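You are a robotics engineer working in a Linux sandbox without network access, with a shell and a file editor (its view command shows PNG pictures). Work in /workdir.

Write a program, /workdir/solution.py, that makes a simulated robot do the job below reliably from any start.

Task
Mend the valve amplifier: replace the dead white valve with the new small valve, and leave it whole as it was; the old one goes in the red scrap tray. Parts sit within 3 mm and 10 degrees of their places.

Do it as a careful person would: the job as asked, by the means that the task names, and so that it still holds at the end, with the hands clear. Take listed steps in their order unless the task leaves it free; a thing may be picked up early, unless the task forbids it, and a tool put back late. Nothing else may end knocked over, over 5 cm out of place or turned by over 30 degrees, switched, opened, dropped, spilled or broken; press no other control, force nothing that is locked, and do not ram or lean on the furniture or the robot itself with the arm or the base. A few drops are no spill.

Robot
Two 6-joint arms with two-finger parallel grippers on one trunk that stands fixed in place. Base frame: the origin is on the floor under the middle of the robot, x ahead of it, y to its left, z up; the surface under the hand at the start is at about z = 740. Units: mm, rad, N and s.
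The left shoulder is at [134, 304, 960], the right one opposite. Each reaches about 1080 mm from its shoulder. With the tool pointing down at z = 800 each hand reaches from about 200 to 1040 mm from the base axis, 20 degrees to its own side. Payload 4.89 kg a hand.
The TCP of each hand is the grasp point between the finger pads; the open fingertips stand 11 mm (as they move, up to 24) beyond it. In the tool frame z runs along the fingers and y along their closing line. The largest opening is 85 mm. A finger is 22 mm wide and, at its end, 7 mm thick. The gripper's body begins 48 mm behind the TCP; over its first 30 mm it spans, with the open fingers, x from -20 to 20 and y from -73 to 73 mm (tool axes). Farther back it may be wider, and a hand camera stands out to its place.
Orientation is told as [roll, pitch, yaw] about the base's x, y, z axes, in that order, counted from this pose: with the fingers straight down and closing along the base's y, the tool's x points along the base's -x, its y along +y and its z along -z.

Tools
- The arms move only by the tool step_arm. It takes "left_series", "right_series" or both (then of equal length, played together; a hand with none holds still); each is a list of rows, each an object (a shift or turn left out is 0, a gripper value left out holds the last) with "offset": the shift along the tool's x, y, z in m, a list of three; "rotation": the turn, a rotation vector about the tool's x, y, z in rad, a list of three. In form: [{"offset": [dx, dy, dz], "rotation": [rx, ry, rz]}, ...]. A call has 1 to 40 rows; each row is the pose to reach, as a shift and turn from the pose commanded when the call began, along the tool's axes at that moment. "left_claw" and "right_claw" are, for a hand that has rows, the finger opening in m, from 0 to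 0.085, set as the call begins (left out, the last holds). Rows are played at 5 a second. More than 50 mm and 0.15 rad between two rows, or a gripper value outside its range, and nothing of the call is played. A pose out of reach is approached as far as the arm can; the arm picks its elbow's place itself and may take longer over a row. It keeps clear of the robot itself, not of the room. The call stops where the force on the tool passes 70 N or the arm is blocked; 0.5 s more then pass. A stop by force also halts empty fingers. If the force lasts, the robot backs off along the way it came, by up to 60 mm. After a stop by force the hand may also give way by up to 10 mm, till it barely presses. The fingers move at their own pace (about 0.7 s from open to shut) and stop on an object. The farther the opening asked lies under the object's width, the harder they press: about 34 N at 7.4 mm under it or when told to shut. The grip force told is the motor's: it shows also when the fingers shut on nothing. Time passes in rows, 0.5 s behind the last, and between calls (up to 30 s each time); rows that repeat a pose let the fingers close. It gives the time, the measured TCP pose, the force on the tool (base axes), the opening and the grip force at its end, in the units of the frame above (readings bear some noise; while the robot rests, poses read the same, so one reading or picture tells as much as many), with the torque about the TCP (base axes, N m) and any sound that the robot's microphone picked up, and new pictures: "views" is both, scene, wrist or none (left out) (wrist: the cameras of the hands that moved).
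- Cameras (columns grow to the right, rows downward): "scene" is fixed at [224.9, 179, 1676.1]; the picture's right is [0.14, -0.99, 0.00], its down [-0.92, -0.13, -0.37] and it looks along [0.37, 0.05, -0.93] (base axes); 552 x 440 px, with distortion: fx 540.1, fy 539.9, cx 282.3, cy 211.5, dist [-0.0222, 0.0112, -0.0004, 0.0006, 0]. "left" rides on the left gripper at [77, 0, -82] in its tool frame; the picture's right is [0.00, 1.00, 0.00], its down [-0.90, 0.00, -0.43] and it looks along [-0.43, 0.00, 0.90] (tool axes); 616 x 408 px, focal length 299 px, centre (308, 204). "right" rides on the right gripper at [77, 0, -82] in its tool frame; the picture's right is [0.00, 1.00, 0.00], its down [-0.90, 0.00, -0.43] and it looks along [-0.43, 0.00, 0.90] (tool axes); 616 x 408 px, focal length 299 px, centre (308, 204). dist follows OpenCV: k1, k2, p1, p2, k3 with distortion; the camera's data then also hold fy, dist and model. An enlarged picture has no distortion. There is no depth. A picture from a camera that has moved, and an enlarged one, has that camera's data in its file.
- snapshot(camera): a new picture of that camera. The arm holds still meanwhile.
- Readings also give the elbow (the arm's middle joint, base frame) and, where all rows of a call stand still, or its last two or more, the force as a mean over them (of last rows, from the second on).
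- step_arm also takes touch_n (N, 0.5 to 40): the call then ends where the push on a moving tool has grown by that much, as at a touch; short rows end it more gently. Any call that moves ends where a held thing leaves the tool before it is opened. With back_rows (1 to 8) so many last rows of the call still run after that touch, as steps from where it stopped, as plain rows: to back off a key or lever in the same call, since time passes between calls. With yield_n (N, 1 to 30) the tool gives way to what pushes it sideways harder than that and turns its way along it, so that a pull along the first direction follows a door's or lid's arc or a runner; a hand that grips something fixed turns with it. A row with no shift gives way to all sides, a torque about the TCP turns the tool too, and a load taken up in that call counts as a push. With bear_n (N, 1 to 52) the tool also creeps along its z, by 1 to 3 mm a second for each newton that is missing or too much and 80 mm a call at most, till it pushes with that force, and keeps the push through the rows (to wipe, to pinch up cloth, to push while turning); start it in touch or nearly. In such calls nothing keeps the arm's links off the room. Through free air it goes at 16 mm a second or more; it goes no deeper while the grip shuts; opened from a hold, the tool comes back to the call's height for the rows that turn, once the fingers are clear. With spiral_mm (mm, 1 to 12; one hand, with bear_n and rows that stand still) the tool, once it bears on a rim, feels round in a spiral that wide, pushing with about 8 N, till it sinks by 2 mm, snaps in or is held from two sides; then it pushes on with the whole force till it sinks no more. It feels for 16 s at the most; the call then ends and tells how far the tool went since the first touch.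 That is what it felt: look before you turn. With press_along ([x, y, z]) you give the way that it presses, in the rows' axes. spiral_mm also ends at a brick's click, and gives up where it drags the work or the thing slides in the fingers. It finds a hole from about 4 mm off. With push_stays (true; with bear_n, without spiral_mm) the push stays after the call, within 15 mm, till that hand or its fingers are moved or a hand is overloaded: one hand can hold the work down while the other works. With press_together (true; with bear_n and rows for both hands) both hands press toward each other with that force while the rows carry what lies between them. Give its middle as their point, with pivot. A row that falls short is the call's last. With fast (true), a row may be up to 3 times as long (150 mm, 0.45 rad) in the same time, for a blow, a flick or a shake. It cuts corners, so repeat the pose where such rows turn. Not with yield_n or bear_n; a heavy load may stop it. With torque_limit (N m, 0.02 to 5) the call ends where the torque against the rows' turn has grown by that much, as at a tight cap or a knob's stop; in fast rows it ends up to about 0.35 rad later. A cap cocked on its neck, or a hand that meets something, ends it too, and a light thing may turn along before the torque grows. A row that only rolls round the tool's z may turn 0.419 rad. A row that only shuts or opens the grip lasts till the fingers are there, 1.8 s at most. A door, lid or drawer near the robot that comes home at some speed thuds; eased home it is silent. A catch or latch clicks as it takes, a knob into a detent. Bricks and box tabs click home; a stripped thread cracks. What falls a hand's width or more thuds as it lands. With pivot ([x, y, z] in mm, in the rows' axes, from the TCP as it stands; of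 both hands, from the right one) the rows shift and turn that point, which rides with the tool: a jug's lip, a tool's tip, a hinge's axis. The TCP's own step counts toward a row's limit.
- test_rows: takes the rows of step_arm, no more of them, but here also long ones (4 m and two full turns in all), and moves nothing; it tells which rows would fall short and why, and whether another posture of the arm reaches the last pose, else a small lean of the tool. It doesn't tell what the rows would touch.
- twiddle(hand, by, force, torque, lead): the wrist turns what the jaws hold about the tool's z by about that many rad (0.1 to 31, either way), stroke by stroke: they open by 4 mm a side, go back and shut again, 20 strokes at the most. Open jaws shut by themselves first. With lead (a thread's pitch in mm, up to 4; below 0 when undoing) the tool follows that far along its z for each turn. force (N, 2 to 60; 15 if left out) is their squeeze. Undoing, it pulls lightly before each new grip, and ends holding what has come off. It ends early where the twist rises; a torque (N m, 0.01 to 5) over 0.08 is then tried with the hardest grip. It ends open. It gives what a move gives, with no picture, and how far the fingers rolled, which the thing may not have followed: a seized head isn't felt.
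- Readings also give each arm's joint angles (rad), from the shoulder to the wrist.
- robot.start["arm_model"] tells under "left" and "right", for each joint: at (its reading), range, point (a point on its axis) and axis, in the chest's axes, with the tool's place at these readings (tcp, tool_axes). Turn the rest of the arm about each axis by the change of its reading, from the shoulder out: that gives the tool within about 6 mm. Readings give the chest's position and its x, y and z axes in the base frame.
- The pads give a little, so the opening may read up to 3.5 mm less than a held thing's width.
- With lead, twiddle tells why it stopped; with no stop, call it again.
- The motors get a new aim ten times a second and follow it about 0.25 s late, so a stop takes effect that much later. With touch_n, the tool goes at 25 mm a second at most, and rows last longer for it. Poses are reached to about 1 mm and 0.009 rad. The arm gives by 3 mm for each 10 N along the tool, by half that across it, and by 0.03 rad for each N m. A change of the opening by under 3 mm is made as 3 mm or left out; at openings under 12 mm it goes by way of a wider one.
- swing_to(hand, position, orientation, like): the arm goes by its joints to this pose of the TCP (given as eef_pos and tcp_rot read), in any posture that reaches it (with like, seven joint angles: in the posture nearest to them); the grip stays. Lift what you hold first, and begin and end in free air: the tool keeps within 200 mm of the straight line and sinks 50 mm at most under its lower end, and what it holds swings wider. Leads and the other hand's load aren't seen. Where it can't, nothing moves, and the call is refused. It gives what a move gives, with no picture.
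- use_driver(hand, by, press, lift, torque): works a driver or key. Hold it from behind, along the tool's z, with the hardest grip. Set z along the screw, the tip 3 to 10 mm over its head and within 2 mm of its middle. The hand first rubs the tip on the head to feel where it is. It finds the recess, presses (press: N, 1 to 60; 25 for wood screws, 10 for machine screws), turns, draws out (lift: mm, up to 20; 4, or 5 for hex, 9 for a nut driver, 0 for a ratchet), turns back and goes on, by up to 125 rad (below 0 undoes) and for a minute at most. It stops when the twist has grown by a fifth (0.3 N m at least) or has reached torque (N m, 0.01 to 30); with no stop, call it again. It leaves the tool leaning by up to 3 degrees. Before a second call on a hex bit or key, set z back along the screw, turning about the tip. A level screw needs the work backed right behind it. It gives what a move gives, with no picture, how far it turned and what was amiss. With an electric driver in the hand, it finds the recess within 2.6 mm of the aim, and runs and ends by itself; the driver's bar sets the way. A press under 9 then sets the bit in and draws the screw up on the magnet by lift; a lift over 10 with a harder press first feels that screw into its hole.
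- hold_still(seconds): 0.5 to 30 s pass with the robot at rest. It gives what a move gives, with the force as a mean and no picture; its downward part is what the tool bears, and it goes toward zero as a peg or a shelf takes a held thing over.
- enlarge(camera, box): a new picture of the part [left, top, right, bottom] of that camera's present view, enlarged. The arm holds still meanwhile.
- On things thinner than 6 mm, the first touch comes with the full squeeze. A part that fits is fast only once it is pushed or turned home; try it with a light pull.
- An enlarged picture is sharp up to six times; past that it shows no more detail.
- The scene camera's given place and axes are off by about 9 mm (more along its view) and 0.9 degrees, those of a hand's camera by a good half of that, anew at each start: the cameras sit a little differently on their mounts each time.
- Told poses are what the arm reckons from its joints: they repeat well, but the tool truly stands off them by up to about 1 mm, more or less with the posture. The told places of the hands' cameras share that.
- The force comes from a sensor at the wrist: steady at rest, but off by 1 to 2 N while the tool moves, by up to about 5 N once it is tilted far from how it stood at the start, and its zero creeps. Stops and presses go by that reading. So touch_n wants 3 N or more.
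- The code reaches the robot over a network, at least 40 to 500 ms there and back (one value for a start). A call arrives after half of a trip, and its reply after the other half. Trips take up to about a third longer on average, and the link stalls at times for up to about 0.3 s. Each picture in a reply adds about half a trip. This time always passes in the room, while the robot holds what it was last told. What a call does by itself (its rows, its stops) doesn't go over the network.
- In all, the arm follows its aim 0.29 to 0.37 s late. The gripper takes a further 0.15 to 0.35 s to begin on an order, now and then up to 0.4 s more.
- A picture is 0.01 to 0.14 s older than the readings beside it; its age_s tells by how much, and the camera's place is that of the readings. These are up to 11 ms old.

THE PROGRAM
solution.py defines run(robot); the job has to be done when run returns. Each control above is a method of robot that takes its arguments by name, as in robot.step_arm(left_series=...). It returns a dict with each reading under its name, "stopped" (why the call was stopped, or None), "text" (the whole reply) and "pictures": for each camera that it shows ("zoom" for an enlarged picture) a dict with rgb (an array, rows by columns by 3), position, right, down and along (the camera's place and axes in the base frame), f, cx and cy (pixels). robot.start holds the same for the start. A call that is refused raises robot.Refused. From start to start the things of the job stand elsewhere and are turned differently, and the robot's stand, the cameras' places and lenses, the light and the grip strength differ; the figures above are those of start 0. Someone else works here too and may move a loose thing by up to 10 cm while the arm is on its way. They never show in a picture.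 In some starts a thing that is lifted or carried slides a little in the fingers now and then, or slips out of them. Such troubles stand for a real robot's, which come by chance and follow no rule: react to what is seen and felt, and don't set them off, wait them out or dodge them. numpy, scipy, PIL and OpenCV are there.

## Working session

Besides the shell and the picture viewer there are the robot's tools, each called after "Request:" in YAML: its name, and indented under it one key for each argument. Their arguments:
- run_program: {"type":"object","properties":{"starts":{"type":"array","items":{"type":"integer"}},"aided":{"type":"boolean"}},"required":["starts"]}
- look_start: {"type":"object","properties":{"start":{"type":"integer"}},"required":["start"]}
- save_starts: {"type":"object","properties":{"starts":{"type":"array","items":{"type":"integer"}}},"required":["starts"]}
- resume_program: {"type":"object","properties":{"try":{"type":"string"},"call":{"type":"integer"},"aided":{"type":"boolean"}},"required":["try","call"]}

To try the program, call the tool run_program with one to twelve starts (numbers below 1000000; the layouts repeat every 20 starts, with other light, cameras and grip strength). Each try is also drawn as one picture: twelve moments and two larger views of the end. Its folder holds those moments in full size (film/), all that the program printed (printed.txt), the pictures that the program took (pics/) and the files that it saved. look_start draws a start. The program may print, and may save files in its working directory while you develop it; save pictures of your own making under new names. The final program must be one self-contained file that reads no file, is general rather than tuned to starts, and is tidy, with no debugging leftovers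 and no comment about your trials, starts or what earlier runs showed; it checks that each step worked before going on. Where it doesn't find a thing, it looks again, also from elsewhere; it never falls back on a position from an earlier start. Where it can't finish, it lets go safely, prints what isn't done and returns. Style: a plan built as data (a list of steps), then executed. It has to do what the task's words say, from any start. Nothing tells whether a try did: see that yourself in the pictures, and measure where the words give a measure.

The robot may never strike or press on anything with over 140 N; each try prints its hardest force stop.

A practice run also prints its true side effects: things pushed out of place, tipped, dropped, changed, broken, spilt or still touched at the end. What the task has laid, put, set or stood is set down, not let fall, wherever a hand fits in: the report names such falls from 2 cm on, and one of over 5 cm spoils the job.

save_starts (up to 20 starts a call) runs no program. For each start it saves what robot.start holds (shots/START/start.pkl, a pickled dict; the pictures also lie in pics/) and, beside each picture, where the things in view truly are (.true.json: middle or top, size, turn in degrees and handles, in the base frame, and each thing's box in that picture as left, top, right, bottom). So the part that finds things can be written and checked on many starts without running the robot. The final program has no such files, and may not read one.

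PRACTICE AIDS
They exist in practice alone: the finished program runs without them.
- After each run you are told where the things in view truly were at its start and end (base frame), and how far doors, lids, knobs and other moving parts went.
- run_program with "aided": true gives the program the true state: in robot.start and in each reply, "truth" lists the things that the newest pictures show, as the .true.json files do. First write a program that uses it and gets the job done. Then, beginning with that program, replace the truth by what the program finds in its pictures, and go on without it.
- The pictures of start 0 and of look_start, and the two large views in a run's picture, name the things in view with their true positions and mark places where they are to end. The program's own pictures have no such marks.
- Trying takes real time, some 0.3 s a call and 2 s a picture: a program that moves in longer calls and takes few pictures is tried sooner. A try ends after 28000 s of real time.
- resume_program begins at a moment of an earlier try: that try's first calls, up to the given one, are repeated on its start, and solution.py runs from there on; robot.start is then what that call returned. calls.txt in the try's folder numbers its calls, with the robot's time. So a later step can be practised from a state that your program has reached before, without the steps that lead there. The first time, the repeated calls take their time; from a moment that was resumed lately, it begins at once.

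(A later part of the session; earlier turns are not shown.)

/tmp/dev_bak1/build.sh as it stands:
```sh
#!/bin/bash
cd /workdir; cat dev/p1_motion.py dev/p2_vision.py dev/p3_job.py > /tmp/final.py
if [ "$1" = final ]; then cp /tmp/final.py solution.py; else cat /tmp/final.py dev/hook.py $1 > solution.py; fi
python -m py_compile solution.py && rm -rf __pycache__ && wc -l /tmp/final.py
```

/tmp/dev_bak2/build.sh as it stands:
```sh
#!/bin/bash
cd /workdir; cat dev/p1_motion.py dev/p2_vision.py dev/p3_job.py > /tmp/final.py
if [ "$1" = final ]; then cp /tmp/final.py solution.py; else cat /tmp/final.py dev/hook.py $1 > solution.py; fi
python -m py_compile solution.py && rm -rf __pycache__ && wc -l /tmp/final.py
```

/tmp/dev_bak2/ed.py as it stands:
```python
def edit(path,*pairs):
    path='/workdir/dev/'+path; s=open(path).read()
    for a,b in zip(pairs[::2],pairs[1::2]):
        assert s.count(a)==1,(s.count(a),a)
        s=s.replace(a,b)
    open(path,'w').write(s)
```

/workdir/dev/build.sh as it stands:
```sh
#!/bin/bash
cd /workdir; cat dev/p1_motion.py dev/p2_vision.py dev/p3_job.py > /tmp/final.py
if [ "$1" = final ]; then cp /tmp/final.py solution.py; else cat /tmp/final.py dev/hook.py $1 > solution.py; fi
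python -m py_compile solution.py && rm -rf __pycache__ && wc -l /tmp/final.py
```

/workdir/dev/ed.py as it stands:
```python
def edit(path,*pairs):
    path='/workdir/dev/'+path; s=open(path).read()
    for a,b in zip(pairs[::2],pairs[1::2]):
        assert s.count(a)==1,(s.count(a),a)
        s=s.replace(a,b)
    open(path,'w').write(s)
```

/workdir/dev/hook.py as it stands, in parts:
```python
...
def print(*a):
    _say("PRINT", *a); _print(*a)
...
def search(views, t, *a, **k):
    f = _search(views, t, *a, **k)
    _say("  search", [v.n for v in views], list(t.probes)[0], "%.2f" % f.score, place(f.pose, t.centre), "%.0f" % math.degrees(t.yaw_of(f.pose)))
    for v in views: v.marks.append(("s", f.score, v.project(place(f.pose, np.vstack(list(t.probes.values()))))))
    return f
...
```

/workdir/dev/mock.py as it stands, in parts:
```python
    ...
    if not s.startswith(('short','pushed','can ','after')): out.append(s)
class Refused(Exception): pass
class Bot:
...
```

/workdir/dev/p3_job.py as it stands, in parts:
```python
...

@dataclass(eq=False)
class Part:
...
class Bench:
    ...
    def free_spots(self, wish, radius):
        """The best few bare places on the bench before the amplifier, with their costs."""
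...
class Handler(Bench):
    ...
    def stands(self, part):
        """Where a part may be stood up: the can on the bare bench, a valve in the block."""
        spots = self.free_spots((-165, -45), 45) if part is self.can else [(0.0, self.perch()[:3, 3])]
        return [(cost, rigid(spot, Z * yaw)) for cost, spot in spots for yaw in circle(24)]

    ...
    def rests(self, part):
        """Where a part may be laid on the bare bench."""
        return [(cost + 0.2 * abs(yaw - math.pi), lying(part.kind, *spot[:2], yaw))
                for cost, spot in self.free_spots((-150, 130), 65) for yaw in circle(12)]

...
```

```bash
cd /workdir; python - <<'E'
import sys; sys.path.insert(0,'dev')
from ed import edit
edit('p3_job.py','''self.free_spots((-165, -45), 45)''','''self.free_spots(CAN_SPOT, 45)''','''self.free_spots((-150, 130), 65)''','''self.free_spots(SPARE_SPOT, 65)''',
'''@dataclass(eq=False)''','''# Where, counted from the socket, the can is best stood and a part is best laid to be taken anew.
CAN_SPOT, SPARE_SPOT = (-165, -45), (-150, 130)


@dataclass(eq=False)''')
edit('mock.py','''class Refused(''','''if os.environ.get('SPOT'): CAN_SPOT,SPARE_SPOT=eval(os.environ['SPOT'])
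class Refused(''')
E
for sp in "(-120,45),(-150,180)" "(-120,0),(-150,150)" "(-210,-135),(-150,130)" "(-150,45),(-150,180)"; do echo "$sp"; SPOT="$sp" V=1 dev/mk 0-9 10-19 2>&1 | sed 's/.*\] calls//; s/c90\/0//g; s/cpu//; s/\[\]//' | tr '\n' '|' | sed 's/  */ /g'; echo; done
```

```text
(-120,45),(-150,180)
 87 12 d40/1 n0/0 n33/0 n90/0 | 90 15 d40/1 n-36/0 n33/0 n90/0 | 87 12 d40/1 n-36/0 n40/0 n90/0 | 79 8 d40/1 n33/0 n90/0 | 87 16 d40/1 n0/0 n47/0 n74/2 | 86 15 d40/1 n32/2 n40/0 n90/0 | 89 11 d40/1 n-12/0 n40/0 n90/0 | 75 9 d40/1 n40/1 n90/0 | 79 14 d40/1 n47/1 n86/0 | 86 17 d40/1 n0/1 n40/0 n90/0 | 79 12 d40/1 n40/0 n82/1 | 87 10 d40/1 n0/0 n40/0 n90/0 | 76 9 d40/1 n33/3 n86/0 | 86 8 d40/1 n12/0 n40/0 n90/0 | 78 11 d40/1 n33/1 n78/1 | 89 11 d40/1 n-24/2 n33/0 n86/0 | 75 9 d40/1 n33/1 n90/0 | 76 9 d40/1 n33/1 n86/1 | 90 16 d33/2 n0/0 n47/0 n90/0 | 89 15 d40/1 n0/0 n40/0 n82/1 |
(-120,0),(-150,150)
 87 11 d47/2 n0/0 n33/0 n90/0 | 90 14 d40/1 n-36/0 n40/0 n90/0 | 88 11 d40/1 n-36/0 n33/0 n90/0 | 79 10 d40/1 n33/0 n90/0 | 87 14 d40/1 n0/0 n47/0 n74/2 | 87 14 d40/2 n32/2 n40/0 n90/0 | 89 12 d40/1 n-12/0 n40/0 n90/0 | 75 8 d40/1 n40/1 n90/0 | 79 14 d40/1 n47/1 n86/0 | 86 14 d40/2 n0/1 n40/0 n90/0 | 79 13 d40/1 n40/0 n82/1 | 87 11 d40/1 n0/0 n40/0 n90/0 | 76 10 d40/1 n33/3 n86/0 | 86 10 d40/2 n12/0 n40/0 n90/0 | 78 9 d40/1 n33/1 n78/1 | 89 14 d40/2 n-24/2 n33/0 n86/0 | 75 9 d33/2 n33/1 n90/0 | 76 11 d40/1 n33/1 n86/1 | 90 15 d33/2 n0/0 n47/0 n90/0 | 89 14 d33/2 n0/0 n40/0 n82/1 |
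(-210,-135),(-150,130)
 87 12 d40/1 n0/0 n40/0 n90/0 | 90 12 d40/1 n-36/0 n40/0 n90/0 | 90 17 d33/2 n-36/0 n40/0 n90/0 | 79 7 d33/2 n33/0 n90/0 | 87 12 d33/2 n0/0 n47/0 n74/2 | 87 15 d40/1 n32/2 n40/0 n90/0 | 89 9 d40/1 n-12/0 n40/0 n90/0 | 75 9 d40/1 n40/1 n90/0 | 79 11 d40/1 n47/1 n86/0 | 86 13 d33/2 n0/1 n40/0 n90/0 | 79 13 d40/1 n40/0 n82/1 | 87 12 d40/1 n0/0 n40/0 n90/0 | 76 11 d40/1 n33/3 n86/0 | 86 11 d40/1 n12/0 n40/0 n90/0 | 78 11 d33/1 n33/1 n78/1 | 87 8 d40/1 n-24/2 n40/0 n86/0 | 75 8 d40/1 n33/1 n90/0 | 76 9 d40/1 n33/1 n86/1 | 90 15 d33/2 n0/0 n47/0 n90/0 | 89 13 d40/1 n0/0 n40/0 n82/1 |
(-150,45),(-150,180)
 87 9 d33/2 n0/0 n33/0 n90/0 | 90 10 d40/1 n-36/0 n33/0 n90/0 | 87 11 d40/1 n-36/0 n33/0 n90/0 | 79 8 d40/1 n33/0 n90/0 | 87 14 d40/1 n0/0 n47/0 n74/2 | 86 15 d40/1 n32/2 n40/0 n90/0 | 89 12 d40/1 n-12/0 n40/0 n90/0 | 75 8 d40/1 n40/1 n90/0 | 79 14 d40/1 n47/1 n86/0 | 87 11 d40/1 n0/1 n33/0 n90/0 | 79 12 d40/1 n40/0 n82/1 | 87 13 d40/1 n0/0 n40/0 n90/0 | 76 11 d40/1 n33/3 n86/0 | 86 10 d40/2 n12/0 n40/0 n90/0 | 78 10 d40/1 n33/1 n78/1 | 87 10 d40/1 n-24/2 n33/0 n86/0 | 75 8 d40/1 n33/1 n90/0 | 76 8 d40/1 n33/1 n86/1 | 90 14 d33/2 n0/0 n47/0 n90/0 | 89 12 d40/1 n0/0 n40/0 n82/1 |
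```

```bash
cd /workdir; sed -i 's/^CAN_SPOT, SPARE_SPOT = .*/CAN_SPOT, SPARE_SPOT = (-150, 45), (-150, 180)/' dev/p3_job.py; dev/build.sh
cat > dev/sum <<'E'
#!/bin/bash
# sum 019 : one line a run
for d in /workdir/runs/$1_*; do echo "$(basename $d): $(grep -v '^short\|^pushed\|^can 0\|^can 1\|^after' $d/printed.txt | sed 's/.*: //' | tr '\n' '|') $(grep -c blocked $d/log.txt) blocked; shorts $(grep '^short\|^after' $d/printed.txt | awk '{printf "%s%.0f ", ($1=="after"?">":""), $NF}')"; done
E
chmod +x dev/sum
```

```text
1566 /tmp/final.py
```

Request:
run_program:
  starts: [42,49,51,52,57,59,44,45]
  aided: true

```text
start 42: the program ran to its end; ended at 271 s after 134 calls; force stops 0; side effects: none; picture: runs/019_start42/film.png
truly, at the start (base frame, mm): big power valve middle [725.0, 332.0, 848.0], turned -90.0 degrees; big power valve middle [725.0, 392.0, 848.0], turned -90.0 degrees; new small valve middle [883.0, 558.0, 756.0], turned 102.0 degrees; blue shielding can middle [725.0, 215.0, 841.0], turned -90.0 degrees; dead white valve middle [725.0, 215.0, 839.0], turned -90.0 degrees; scrap tray top [733.0, 14.0, 744.0], turned -81.0 degrees; valve block middle [626.0, 505.0, 751.0], turned -84.0 degrees; red jack plug middle [694.0, -111.0, 747.0], turned 179.0 degrees; yellow jack plug middle [738.0, -93.0, 747.0], turned 179.0 degrees; red scrap tray middle [733.0, 14.0, 756.0], turned -81.0 degrees; valve amplifier chassis middle [756.0, 270.0, 803.0], turned -90.0 degrees; green jack plug middle [782.0, -109.0, 747.0], turned 179.0 degrees; purple jack plug middle [826.0, -99.0, 747.0], turned 179.0 degrees
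truly, at the end (base frame, mm): big power valve middle [725.0, 332.0, 848.0], turned -91.0 degrees; big power valve middle [725.0, 392.0, 848.0], turned -90.0 degrees; new small valve middle [725.0, 215.0, 839.0], turned -90.0 degrees; blue shielding can middle [725.0, 215.0, 841.0], turned -90.0 degrees; dead white valve middle [731.0, 21.0, 760.0], turned 102.0 degrees; scrap tray top [733.0, 14.0, 744.0], turned -81.0 degrees; valve amplifier chassis middle [756.0, 270.0, 803.0], turned -90.0 degrees; red scrap tray middle [733.0, 14.0, 756.0], turned -81.0 degrees; valve block middle [627.0, 505.0, 751.0], turned -84.0 degrees; yellow jack plug middle [738.0, -93.0, 747.0], turned 179.0 degrees
short 0.4391160953198323
short 1.1271548101641429
short 3.3740774174817716
short 1.910948352540231
short 1.7611635815990212
pushed 0.2611635815990212    snap
short 1.9680877959436884
pushed -4.731912204056243    snap
can 0.9236540794372559 [ 0.8 -0.2 -0.9]
The valve is replaced.

start 49: the program ran to its end; ended at 284 s after 134 calls; force stops 0; side effects: none; picture: runs/019_start49/film.png
truly, at the start (base frame, mm): big power valve middle [575.0, 282.0, 848.0], turned -90.0 degrees; big power valve middle [575.0, 342.0, 848.0], turned -90.0 degrees; new small valve middle [673.0, 445.0, 756.0], turned -54.0 degrees; blue shielding can middle [575.0, 165.0, 841.0], turned -90.0 degrees; dead white valve middle [575.0, 165.0, 839.0], turned -90.0 degrees; scrap tray top [605.0, -24.0, 744.0], turned -88.0 degrees; valve block middle [518.0, 453.0, 751.0], turned -126.0 degrees; red scrap tray middle [605.0, -24.0, 756.0], turned -88.0 degrees; valve amplifier chassis middle [606.0, 220.0, 803.0], turned -90.0 degrees; red jack plug middle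 [544.0, -161.0, 747.0], turned 179.0 degrees; yellow jack plug middle [588.0, -143.0, 747.0], turned 179.0 degrees; green jack plug middle [632.0, -159.0, 747.0], turned 179.0 degrees; purple jack plug middle [676.0, -149.0, 747.0], turned 179.0 degrees
truly, at the end (base frame, mm): big power valve middle [575.0, 282.0, 848.0], turned -90.0 degrees; big power valve middle [575.0, 342.0, 848.0], turned -90.0 degrees; new small valve middle [575.0, 165.0, 839.0], turned -89.0 degrees; blue shielding can middle [575.0, 165.0, 841.0], turned -91.0 degrees; dead white valve middle [606.0, -24.0, 760.0], turned 94.0 degrees; scrap tray top [605.0, -24.0, 744.0], turned -88.0 degrees; valve amplifier chassis middle [606.0, 220.0, 803.0], turned -90.0 degrees; red scrap tray middle [605.0, -24.0, 756.0], turned -88.0 degrees; valve block middle [518.0, 453.0, 751.0], turned -126.0 degrees; red jack plug middle [544.0, -161.0, 747.0], turned 179.0 degrees; yellow jack plug middle [588.0, -143.0, 747.0], turned 179.0 degrees; green jack plug middle [632.0, -159.0, 747.0], turned 179.0 degrees
short -1.0267211072338114
short 1.7385343885864586
short 0.9362143977923552
short 0.9529784874533789
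short -1.2191362402812729
pushed -3.719136240281273    snap
short 0.96016340300514
pushed -7.2398365969949054    snap
can 0.9415772557258606 [ 0.8 -0.2 -0.9]
The valve is replaced.

start 51: the program ran to its end; ended at 335 s after 132 calls; force stops 0; side effects: none; picture: runs/019_start51/film.png
truly, at the start (base frame, mm): big power valve middle [725.0, 232.0, 848.0], turned -90.0 degrees; big power valve middle [725.0, 292.0, 848.0], turned -90.0 degrees; new small valve middle [576.0, 373.0, 756.0], turned 111.0 degrees; blue shielding can middle [725.0, 115.0, 841.0], turned -90.0 degrees; dead white valve middle [725.0, 115.0, 839.0], turned -90.0 degrees; scrap tray top [756.0, -72.0, 744.0], turned -82.0 degrees; red jack plug middle [694.0, -211.0, 747.0], turned 179.0 degrees; red scrap tray middle [756.0, -72.0, 756.0], turned -82.0 degrees; yellow jack plug middle [738.0, -193.0, 747.0], turned 179.0 degrees; green jack plug middle [782.0, -209.0, 747.0], turned 179.0 degrees; valve block middle [685.0, 394.0, 751.0], turned -96.0 degrees; purple jack plug middle [826.0, -199.0, 747.0], turned 179.0 degrees; valve amplifier chassis middle [756.0, 170.0, 803.0], turned -90.0 degrees
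truly, at the end (base frame, mm): big power valve middle [725.0, 232.0, 848.0], turned -90.0 degrees; big power valve middle [725.0, 292.0, 848.0], turned -90.0 degrees; new small valve middle [725.0, 115.0, 839.0], turned -90.0 degrees; blue shielding can middle [725.0, 115.0, 841.0], turned -91.0 degrees; dead white valve middle [754.0, -65.0, 760.0], turned 100.0 degrees; scrap tray top [756.0, -72.0, 744.0], turned -82.0 degrees; valve amplifier chassis middle [756.0, 170.0, 803.0], turned -90.0 degrees; red scrap tray middle [756.0, -72.0, 756.0], turned -82.0 degrees; valve block middle [685.0, 394.0, 751.0], turned -96.0 degrees; valve leaflet middle [1004.0, 157.0, 873.0], turned -97.0 degrees; yellow jack plug middle [738.0, -193.0, 747.0], turned 179.0 degrees
short -0.12742482260250654
short 0.8498975681870888
short 1.5379501101787127
short 2.8232457646060993
short 0.41551755474245056
pushed -1.384482445257504    snap
short 1.305754890051162
pushed -4.094245109948815    snap
can 0.946037232875824 [ 0.7  0.2 -0.8]
The valve is replaced.

start 52: the program ran to its end; ended at 289 s after 125 calls; force stops 0; side effects: none; picture: runs/019_start52/film.png
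truly, at the start (base frame, mm): big power valve middle [625.0, 282.0, 848.0], turned -90.0 degrees; big power valve middle [625.0, 342.0, 848.0], turned -90.0 degrees; new small valve middle [499.0, 335.0, 756.0], turned 179.0 degrees; blue shielding can middle [625.0, 165.0, 841.0], turned -90.0 degrees; dead white valve middle [625.0, 165.0, 839.0], turned -90.0 degrees; scrap tray top [751.0, -29.0, 744.0], turned -77.0 degrees; red jack plug middle [594.0, -161.0, 747.0], turned 179.0 degrees; yellow jack plug middle [638.0, -143.0, 747.0], turned 179.0 degrees; green jack plug middle [682.0, -159.0, 747.0], turned 179.0 degrees; valve block middle [663.0, 468.0, 751.0], turned -70.0 degrees; purple jack plug middle [726.0, -149.0, 747.0], turned 179.0 degrees; valve amplifier chassis middle [656.0, 220.0, 803.0], turned -90.0 degrees; red scrap tray middle [751.0, -29.0, 756.0], turned -77.0 degrees
truly, at the end (base frame, mm): big power valve middle [625.0, 282.0, 848.0], turned -90.0 degrees; big power valve middle [625.0, 342.0, 848.0], turned -90.0 degrees; new small valve middle [625.0, 165.0, 839.0], turned -90.0 degrees; blue shielding can middle [625.0, 165.0, 841.0], turned -90.0 degrees; dead white valve middle [751.0, -28.0, 760.0], turned 106.0 degrees; scrap tray top [751.0, -29.0, 744.0], turned -77.0 degrees; valve amplifier chassis middle [656.0, 220.0, 803.0], turned -90.0 degrees; red scrap tray middle [751.0, -29.0, 756.0], turned -77.0 degrees; red jack plug middle [594.0, -161.0, 747.0], turned 179.0 degrees; valve block middle [663.0, 468.0, 751.0], turned -70.0 degrees; yellow jack plug middle [638.0, -143.0, 747.0], turned 179.0 degrees
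short 0.10831433835267035
short 1.4513275420472382
short 2.6856257256594063
short 3.0114347389818477
pushed 1.911434738981825    snap
short 1.6294555508956137
pushed -7.070544449104432    snap
can 0.9571495652198792 [ 0.7 -0.  -0.7]
The valve is replaced.

start 57: the program ran to its end; ended at 257 s after 119 calls; force stops 0; side effects: none; picture: runs/019_start57/film.png
truly, at the start (base frame, mm): big power valve middle [725.0, 232.0, 848.0], turned -90.0 degrees; big power valve middle [725.0, 292.0, 848.0], turned -90.0 degrees; new small valve middle [672.0, 457.0, 756.0], turned -98.0 degrees; blue shielding can middle [725.0, 115.0, 841.0], turned -90.0 degrees; dead white valve middle [725.0, 115.0, 839.0], turned -90.0 degrees; scrap tray top [778.0, -87.0, 744.0], turned -83.0 degrees; red jack plug middle [694.0, -211.0, 747.0], turned 179.0 degrees; yellow jack plug middle [738.0, -193.0, 747.0], turned 179.0 degrees; red scrap tray middle [778.0, -87.0, 756.0], turned -83.0 degrees; green jack plug middle [782.0, -209.0, 747.0], turned 179.0 degrees; purple jack plug middle [826.0, -199.0, 747.0], turned 179.0 degrees; valve amplifier chassis middle [756.0, 170.0, 803.0], turned -90.0 degrees
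truly, at the end (base frame, mm): big power valve middle [725.0, 292.0, 848.0], turned -90.0 degrees; new small valve middle [725.0, 115.0, 839.0], turned -90.0 degrees; blue shielding can middle [725.0, 115.0, 841.0], turned -91.0 degrees; dead white valve middle [773.0, -80.0, 760.0], turned 101.0 degrees; scrap tray top [778.0, -87.0, 744.0], turned -83.0 degrees; valve amplifier chassis middle [756.0, 170.0, 803.0], turned -90.0 degrees; red scrap tray middle [778.0, -87.0, 756.0], turned -83.0 degrees; yellow jack plug middle [738.0, -193.0, 747.0], turned 179.0 degrees
short -0.6050877489592494
short 0.9884002249315245
short 2.824688955801548
short 2.0887167193124014
pushed 0.5887167193124014    snap
short 1.2993091631566358
pushed -6.700690836843364    snap
can 0.9616656303405762 [ 0.8  0.1 -1. ]
The valve is replaced.

start 59: the program ran to its end; ended at 459 s after 191 calls; force stops 0; side effects: none; picture: runs/019_start59/film.png
truly, at the start (base frame, mm): big power valve middle [725.0, 232.0, 848.0], turned -90.0 degrees; big power valve middle [725.0, 292.0, 848.0], turned -90.0 degrees; new small valve middle [596.0, 266.0, 756.0], turned 169.0 degrees; blue shielding can middle [725.0, 115.0, 841.0], turned -90.0 degrees; dead white valve middle [725.0, 115.0, 839.0], turned -90.0 degrees; scrap tray top [717.0, -82.0, 744.0], turned -89.0 degrees; red scrap tray middle [717.0, -82.0, 756.0], turned -89.0 degrees; red jack plug middle [694.0, -211.0, 747.0], turned 179.0 degrees; yellow jack plug middle [738.0, -193.0, 747.0], turned 179.0 degrees; valve block middle [756.0, 435.0, 751.0], turned -89.0 degrees; green jack plug middle [782.0, -209.0, 747.0], turned 179.0 degrees; purple jack plug middle [826.0, -199.0, 747.0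], turned 179.0 degrees
truly, at the end (base frame, mm): big power valve middle [725.0, 232.0, 848.0], turned -90.0 degrees; big power valve middle [725.0, 292.0, 848.0], turned -90.0 degrees; new small valve middle [725.0, 115.0, 839.0], turned -89.0 degrees; blue shielding can middle [725.0, 115.0, 841.0], turned 120.0 degrees; dead white valve middle [717.0, -74.0, 760.0], turned 93.0 degrees; scrap tray top [717.0, -82.0, 744.0], turned -89.0 degrees; valve amplifier chassis middle [756.0, 170.0, 803.0], turned -90.0 degrees; red scrap tray middle [717.0, -82.0, 756.0], turned -89.0 degrees; valve leaflet middle [975.0, 193.0, 873.0], turned -89.0 degrees; yellow jack plug middle [738.0, -193.0, 747.0], turned 179.0 degrees
short 0.10523065561199019
short 1.1299323320941994
short 1.338524963430359
short 1.4004949935390414
short 0.857983246555591
pushed -0.5420167534443863    snap
put the can back on: the can has slipped out of the fingers
short 2.5756675961829387
short 2.4533889824309654
put the can back on: the can stood upside down
short 1.1500898071468555
short 1.322287836448254
pushed -0.07771216355172328    snap
can 0.9569100141525269 [ 0.9 -0.  -0.7]
The valve is replaced.

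start 44: the program ran to its end; ended at 285 s after 137 calls; force stops 0; side effects: none; picture: runs/019_start44/film.png
truly, at the start (base frame, mm): big power valve middle [675.0, 232.0, 848.0], turned -90.0 degrees; big power valve middle [675.0, 292.0, 848.0], turned -90.0 degrees; new small valve middle [495.0, 314.0, 756.0], turned -118.0 degrees; blue shielding can middle [675.0, 115.0, 841.0], turned -90.0 degrees; dead white valve middle [675.0, 115.0, 839.0], turned -90.0 degrees; scrap tray top [602.0, -85.0, 744.0], turned -88.0 degrees; red scrap tray middle [602.0, -85.0, 756.0], turned -88.0 degrees; red jack plug middle [644.0, -211.0, 747.0], turned 179.0 degrees; yellow jack plug middle [688.0, -193.0, 747.0], turned 179.0 degrees; green jack plug middle [732.0, -209.0, 747.0], turned 179.0 degrees; purple jack plug middle [776.0, -199.0, 747.0], turned 179.0 degrees; valve amplifier chassis middle [706.0, 170.0, 803.0], turned -90.0 degrees
truly, at the end (base frame, mm): big power valve middle [675.0, 292.0, 848.0], turned -90.0 degrees; new small valve middle [675.0, 115.0, 839.0], turned -90.0 degrees; blue shielding can middle [675.0, 115.0, 841.0], turned -90.0 degrees; dead white valve middle [603.0, -90.0, 760.0], turned 94.0 degrees; scrap tray top [602.0, -85.0, 744.0], turned -88.0 degrees; valve amplifier chassis middle [706.0, 170.0, 803.0], turned -90.0 degrees; red scrap tray middle [602.0, -85.0, 756.0], turned -88.0 degrees; red jack plug middle [644.0, -211.0, 747.0], turned 179.0 degrees; yellow jack plug middle [688.0, -193.0, 747.0], turned 179.0 degrees
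short 0.1095203931774904
short 0.462597159669599
short 1.2121370204229152
short 2.643811584751461
short -3.579906352487228
pushed -5.27990635248716    snap
short 0.9462293068640975
pushed -6.653770693135925    snap
can 0.9611115455627441 [ 0.8  0.2 -1. ]
The valve is replaced.

start 45: the program ran to its end; ended at 309 s after 139 calls; force stops 1, the hardest at 75 N; side effects: none; picture: runs/019_start45/film.png
truly, at the start (base frame, mm): big power valve middle [675.0, 232.0, 848.0], turned -90.0 degrees; big power valve middle [675.0, 292.0, 848.0], turned -90.0 degrees; new small valve middle [771.0, 514.0, 756.0], turned 62.0 degrees; blue shielding can middle [675.0, 115.0, 841.0], turned -90.0 degrees; dead white valve middle [675.0, 115.0, 839.0], turned -90.0 degrees; scrap tray top [674.0, -74.0, 744.0], turned -84.0 degrees; red scrap tray middle [674.0, -74.0, 756.0], turned -84.0 degrees; red jack plug middle [644.0, -211.0, 747.0], turned 179.0 degrees; yellow jack plug middle [688.0, -193.0, 747.0], turned 179.0 degrees; green jack plug middle [732.0, -209.0, 747.0], turned 179.0 degrees; valve block middle [757.0, 397.0, 751.0], turned -119.0 degrees; purple jack plug middle [776.0, -199.0, 747.0], turned 179.0 degrees; valve amplifier chassis middle [706.0, 170.0, 803.0], turned -90.0 degrees
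truly, at the end (base frame, mm): big power valve middle [675.0, 232.0, 848.0], turned -90.0 degrees; big power valve middle [675.0, 292.0, 848.0], turned -90.0 degrees; new small valve middle [675.0, 115.0, 839.0], turned -89.0 degrees; blue shielding can middle [675.0, 115.0, 841.0], turned -90.0 degrees; dead white valve middle [674.0, -79.0, 760.0], turned 98.0 degrees; scrap tray top [674.0, -74.0, 744.0], turned -84.0 degrees; valve amplifier chassis middle [706.0, 170.0, 803.0], turned -90.0 degrees; red scrap tray middle [674.0, -74.0, 756.0], turned -84.0 degrees; red jack plug middle [644.0, -211.0, 747.0], turned 179.0 degrees; valve leaflet middle [961.0, 85.0, 873.0], turned -99.0 degrees; valve block middle [757.0, 397.0, 751.0], turned -119.0 degrees; yellow jack plug middle [688.0, -193.0, 747.0], turned 179.0 degrees
take the can off and stand it aside: the arm did not get there: it fell short
take the can off and stand it aside: the arm did not get there: it fell short
take the can off and stand it aside: the arm did not get there: stopped in row 3 (left hand): the force on the tool passed its limit at 75 N (the readings are from after the stop); the commanded pose is now the measured one
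take the can off and stand it aside: the can has slipped out of the fingers
short 1.675379018132162
short 0.9412418061649532
short 2.9889784679536433
short 2.7061179993887663
pushed 1.5061179993888345    snap
short 1.8172178842552285
pushed -3.6827821157447715    snap
can 0.9420964121818542 [ 0.3 -0.1 -0.7]
The valve is replaced.
```

```bash
cd /workdir; W=210 dev/lg 019_start45 20 42 all | head -60; echo; W=260 dev/lg 019_start59 118 131 all | head -40
```

```text
20 arm 3 {'left_claw': 0.057} [674.9, 115.2, 918.3] [0.002, -0.004, -0.004] F [0, -0.3, -0.4] o 57.2 
20 reach cost 0.01 [675.8 115. 918. ] z[0 0 -100] x[-100 0 0]
21 align 9 0.92 [676. 114.9 794.7] z[0 0 100] x[-100 0 0]
21 note can socket mid [676. 114.9 840.7] z[0. 0. 100.]
22 arm 2 {} [676.2, 114.5, 902.9] [0.002, -0.002, 0.005] F [-0.3, -0.5, -0.3] o 57.2 
23 arm 9 {'touch_n': 10} [675.6, 114.7, 862.2] [0.002, -0.002, 0.005] F [-0.2, 0.5, 0.3] o 57.2 
24 arm 3 {'left_claw': 0.03} [675.6, 114.9, 862.5] [-0.005, 0.003, -0.003] F [0.3, -0.1, 0.1] o 40.5 
24 held can in tool [-0.6 -0. 67.8] z[0 0 -100] x[100 0 0]
25 align 10 0.93 [676.2 114.9 795. ] z[1 0 100] x[-100 0 1]
25 held can in tool [-0.8 0.4 67.5] z[-1 0 -100] x[100 0 -1]
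26 arm 14 {} [675.9, 114.5, 962.8] [-0.005, 0.003, -0.003] F [-0.7, 0.3, -0.7] o 40.5 pop
26 truth can [675, 115, 937] -90.0 1
27 arm 14 {} [525.6, 159.6, 853] [0.002, -0.011, -0.003] F [-2.8, 2.8, 25.7] o 36.9 thud
27 truth can [525, 160, 786] -90.0 0
27 PRINT take the can off and stand it aside: the arm did not get there: it fell short
27 STEP take the can off and stand it aside
28 arm 3 {} [525.6, 159.6, 852.9] [0.002, -0.016, -0.003] F [-6.1, 3.5, 48.7] o 36.9 
28 PRINT take the can off and stand it aside: the arm did not get there: it fell short
28 STEP take the can off and stand it aside
29 arm 3 {} [527.6, 159.5, 853.2] [0, -0.023, -0.004] F [1.2, 0.6, 7.3] o 36.9 stopped in row 3 (left hand): the force on the tool passed its limit at 75 N (the readings are from after the stop); the commanded 
29 truth can [528, 160, 786] -90.0 1
29 PRINT take the can off and stand it aside: the arm did not get there: stopped in row 3 (left hand): the force on the tool passed its limit at 75 N (the readings are from after the stop); the commanded pose i
29 STEP take the can off and stand it aside
30 arm 3 {} [527.9, 159.4, 855.8] [0.002, -0.019, -0.004] F [4.4, 1.9, 36.8] o 27.2 
30 truth can [528, 160, 786] -90.0 0
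30 note can lost mid [529.6 159.8 834.4] z[-1. -0. 100.]
31 arm 2 {'left_claw': 0.057} [523.6, 160.3, 890.6] [0.002, -0.007, -0.003] F [-0.7, 0, -0.7] o 57.2 
31 PRINT take the can off and stand it aside: the can has slipped out of the fingers
31 STEP take the can off and stand it aside
31 note can lost mid [529.6 159.8 834.4] z[-1. -0. 100.]
32 arm 6 {'left_claw': 0.085} [536.1, 160.5, 1034.8] [-0.006, 0.353, -0.005] F [-1.5, 0.8, 0.2] o 85.1 
32 reach cost 0.08 [535.6 160.2 1034.7] z[-34 0 -94] x[-94 0 34]
33 search [11] rim 0.91 [530. 160.3 740. ] 0
33 search [11] rim 0.25 [609.6 263.3 740. ] 0
33 search [11] rim 0.20 [621. -7.8 795. ] 0
33 search [11] rim 0.20 [621. -7.8 795. ] 0
33 search [11] body 0.40 [564.6 157.7 760.5] -4
33 search [11] body 0.69 [564.7 161. 760.5] 1
33 search [11] body 0.20 [621. -7.8 815.5] -110
33 search [11] body 0.20 [621. -7.8 815.5] -110
34 arm 6 {'left_claw': 0.085} [550.9, 160.5, 875.6] [-0.002, 0.349, 0.003] F [-1.4, 0.6, 0] o 85.1 
34 reach cost 0.04 [551.1 160.5 875.4] z[-34 0 -94] x[-94 0 34]
35 search [12] rim 0.91 [530. 159.7 740. ] 0
35 align 12 0.82 [529.7 159.9 740. ] z[0 0 100] x[99 17 0]
35 note can standing mid [529.7 159.9 786. ] z[0. 0. 100.]
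35 STEP find the way round that the socket is keyed
36 arm 7 {'left_claw': 0.085} [661.8, 114.9, 891.4] [0.002, -0.248, 0.003] F [0.8, -0.1, -0.3] o 85.1 
36 reach cost 0.07 [661.5 115.1 890.9] z[25 0 -97] x[-97 0 -25]
37 align 13 0.94 [676.4 114.9 796.6] z[0 0 100] x[-100 0 0]
37 stripe 13 1.23 179.9
37 note dead valve socket mid [675.8 115. 839. ] z[0. 0. 100.]
37 STEP lay the dead valve in the red tray
38 arm 11 {'left_claw': 0.085} [695.9, -71.6, 875.1] [0.002, 0.349, 0.002] F [-2.2, 0.7, 0] o 85.1 
38 reach cost 0.12 [695.8 -71.9 875.4] z[-34 0 -94] x[-94 0 34]
39 search [14] floor 0.84 [675.3 -74.7 740. ] 5
40 arm 13 {'left_claw': 0.048} [635.5, 81.4, 894.5] [0.002, -0.871, 0.696] F [1.1, -1.8, -0.1] o 48.5 
40 reach cost 1.94 [635. 81. 894.5] z[59 49 -64] x[-49 -41 -77]
41 arm 2 {} [644, 88.3, 884.9] [0.002, -0.871, 0.696] F [1.2, -1.7, 0.6] o 48.5 
42 arm 8 {'touch_n': 10} [668.2, 108.1, 858.9] [0.003, -0.871, 0.695] F [0.8, -1.9, 0.6] o 48.5 

118 arm 14 {} [573.4, 161.8, 942.2] [0.002, -0.002, 0.005] F [0.1, 0.1, 0.5] o 30.4 stopped in row 5 (left hand): the held thing left the tool; the commanded pose is now the measured one 
118 truth can [539, 197, 761] -135.0 90
118 note can lost mid [574.3 161.8 920.6] z[0. -0. 100.]
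119 arm 2 {'left_claw': 0.057} [573.3, 161.9, 992.7] [0.002, 0, 0.005] F [0.1, -0.4, 0.5] o 57.2 
119 PRINT put the can back on: the can has slipped out of the fingers
119 STEP put the can back on
119 note can lost mid [574.3 161.8 920.6] z[0. -0. 100.]
120 arm 5 {'left_claw': 0.085} [580.7, 161.5, 1034.7] [0.002, 0.349, 0.004] F [-0.5, 0.9, -0.1] o 85.1 
120 reach cost 0.06 [580.9 161. 1034.6] z[-34 0 -94] x[-94 0 34]
121 search [40] rim 0.58 [551.9 182.7 740. ] 0
121 search [40] rim 0.63 [542.9 190.3 740. ] 0
121 search [40] rim 0.22 [703.1 269.6 795. ] 0
121 search [40] rim 0.23 [703.7 271.9 795. ] 0
121 search [40] body 0.89 [538.3 197.8 760.5] -45
121 search [40] body 0.88 [538.7 197.4 760.5] -44
121 search [40] body 0.21 [814. 19.6 815.5] 56
121 search [40] body 0.20 [805.1 22. 815.5] 39
122 arm 6 {'left_claw': 0.085} [505.4, 197.4, 894.2] [0, -0.052, 0.003] F [0.5, -0.2, 1.7] o 85.1 
122 reach cost 0.89 [505.4 197.3 893.5] z[5 0 -100] x[-100 0 -5]
123 search [41] body 0.88 [547. 193.3 760.5] -44
123 align 41 0.83 [508.2 229. 760.5] z[71 -71 0] x[0 0 100]
123 note can lying mid [540.8 196.5 760.5] z[71. -71. 0.]
124 arm 10 {'left_claw': 0.057} [575.5, 161, 808.5] [-0.005, 0.7, -0.787] F [-0.6, 0, 0.6] o 57.2 
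124 reach cost 1.07 [576. 161.4 809.1] z[-46 45 -77] x[-54 54 64]
125 search [42] body 0.86 [534.8 201. 760.5] -45
125 align 42 0.97 [506.3 228.9 760.5] z[71 -70 0] x[0 0 100]
126 arm 2 {} [569.2, 168.4, 797.3] [-0.005, 0.7, -0.787] F [0, 0.2, 0.1] o 57.2 
127 arm 8 {'touch_n': 10} [550.7, 186, 766.5] [0.003, 0.695, -0.782] F [-0.4, 0.1, -0.1] o 57.2 
128 arm 3 {'left_claw': 0.03} [550.7, 186, 766.5] [0.003, 0.695, -0.782] F [-0.3, 0.1, -0.2] o 42.0 
128 held can in tool [42.6 0. 43.3] z[-77 0 -64] x[64 0 -77]
129 align 43 0.95 [507.6 228.7 760.6] z[71 -71 1] x[-1 1 100]
129 held can in tool [42.8 -0.2 43.4] z[-76 0 -65] x[65 0 -76]
130 arm 9 {} [550.8, 186.4, 807] [0.003, 0.695, -0.782] F [-0.4, 0.5, -1] o 42.0 
130 truth can [539, 198, 802] -135.0 90
131 arm 15 {} [571.5, 164.2, 835.9] [0.003, -0.862, -0.788] F [-0.4, 0.7, 0.8] o 42.0 
131 truth can [575, 160, 819] -179.0 179
131 reach cost 0.21 [571.2 164.5 835.7] z[54 -54 -65] x[-46 46 -76]
```

```bash
cd /workdir; cat > /tmp/z10.py <<'E'
import re,glob
from collections import defaultdict
R=defaultdict(list)
for f in sorted(glob.glob('/workdir/runs/01[2-9]_*/log.txt')):
    cur=None
    for l in open(f):
        m=re.search(r"arm \d+ (\{.*?\}).* o ([\d.]+)",l)
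        if not m: continue
        o=float(m.group(2)); c=re.search(r"left_claw': ([\d.]+)",m.group(1))
        if c:
            if cur: R[cur[0]].append((cur[1][0],round(min(cur[1])-cur[1][0],1),round(max(cur[1])-cur[1][0],1),f.split('/')[-2]))
            cur=(c.group(1),[o]) if float(c.group(1)) in (0.03,0.019) else None
        elif cur: cur[1].append(o)
for k,v in R.items():
    print(k,len(v),'first',min(x[0] for x in v),max(x[0] for x in v)); print([x for x in v if x[1]<-0.7 or x[2]>0.9])
E
python /tmp/z10.py
```

```text
0.03 77 first 40.2 42.0
[(40.4, -10.0, 0.0, '016_start1'), (40.8, -10.4, 0.0, '016_start1'), (42.0, -0.8, 0.0, '016_start1'), (40.3, -10.2, 0.0, '017_start13'), (41.3, -1.0, 0.0, '017_start13'), (40.5, -13.3, 0.0, '019_start45'), (40.5, -10.1, 0.0, '019_start59')]
0.019 106 first 28.0 29.6
[(29.6, -1.2, 0.0, '015_start15'), (28.8, -10.0, 0.0, '015_start15')]
```

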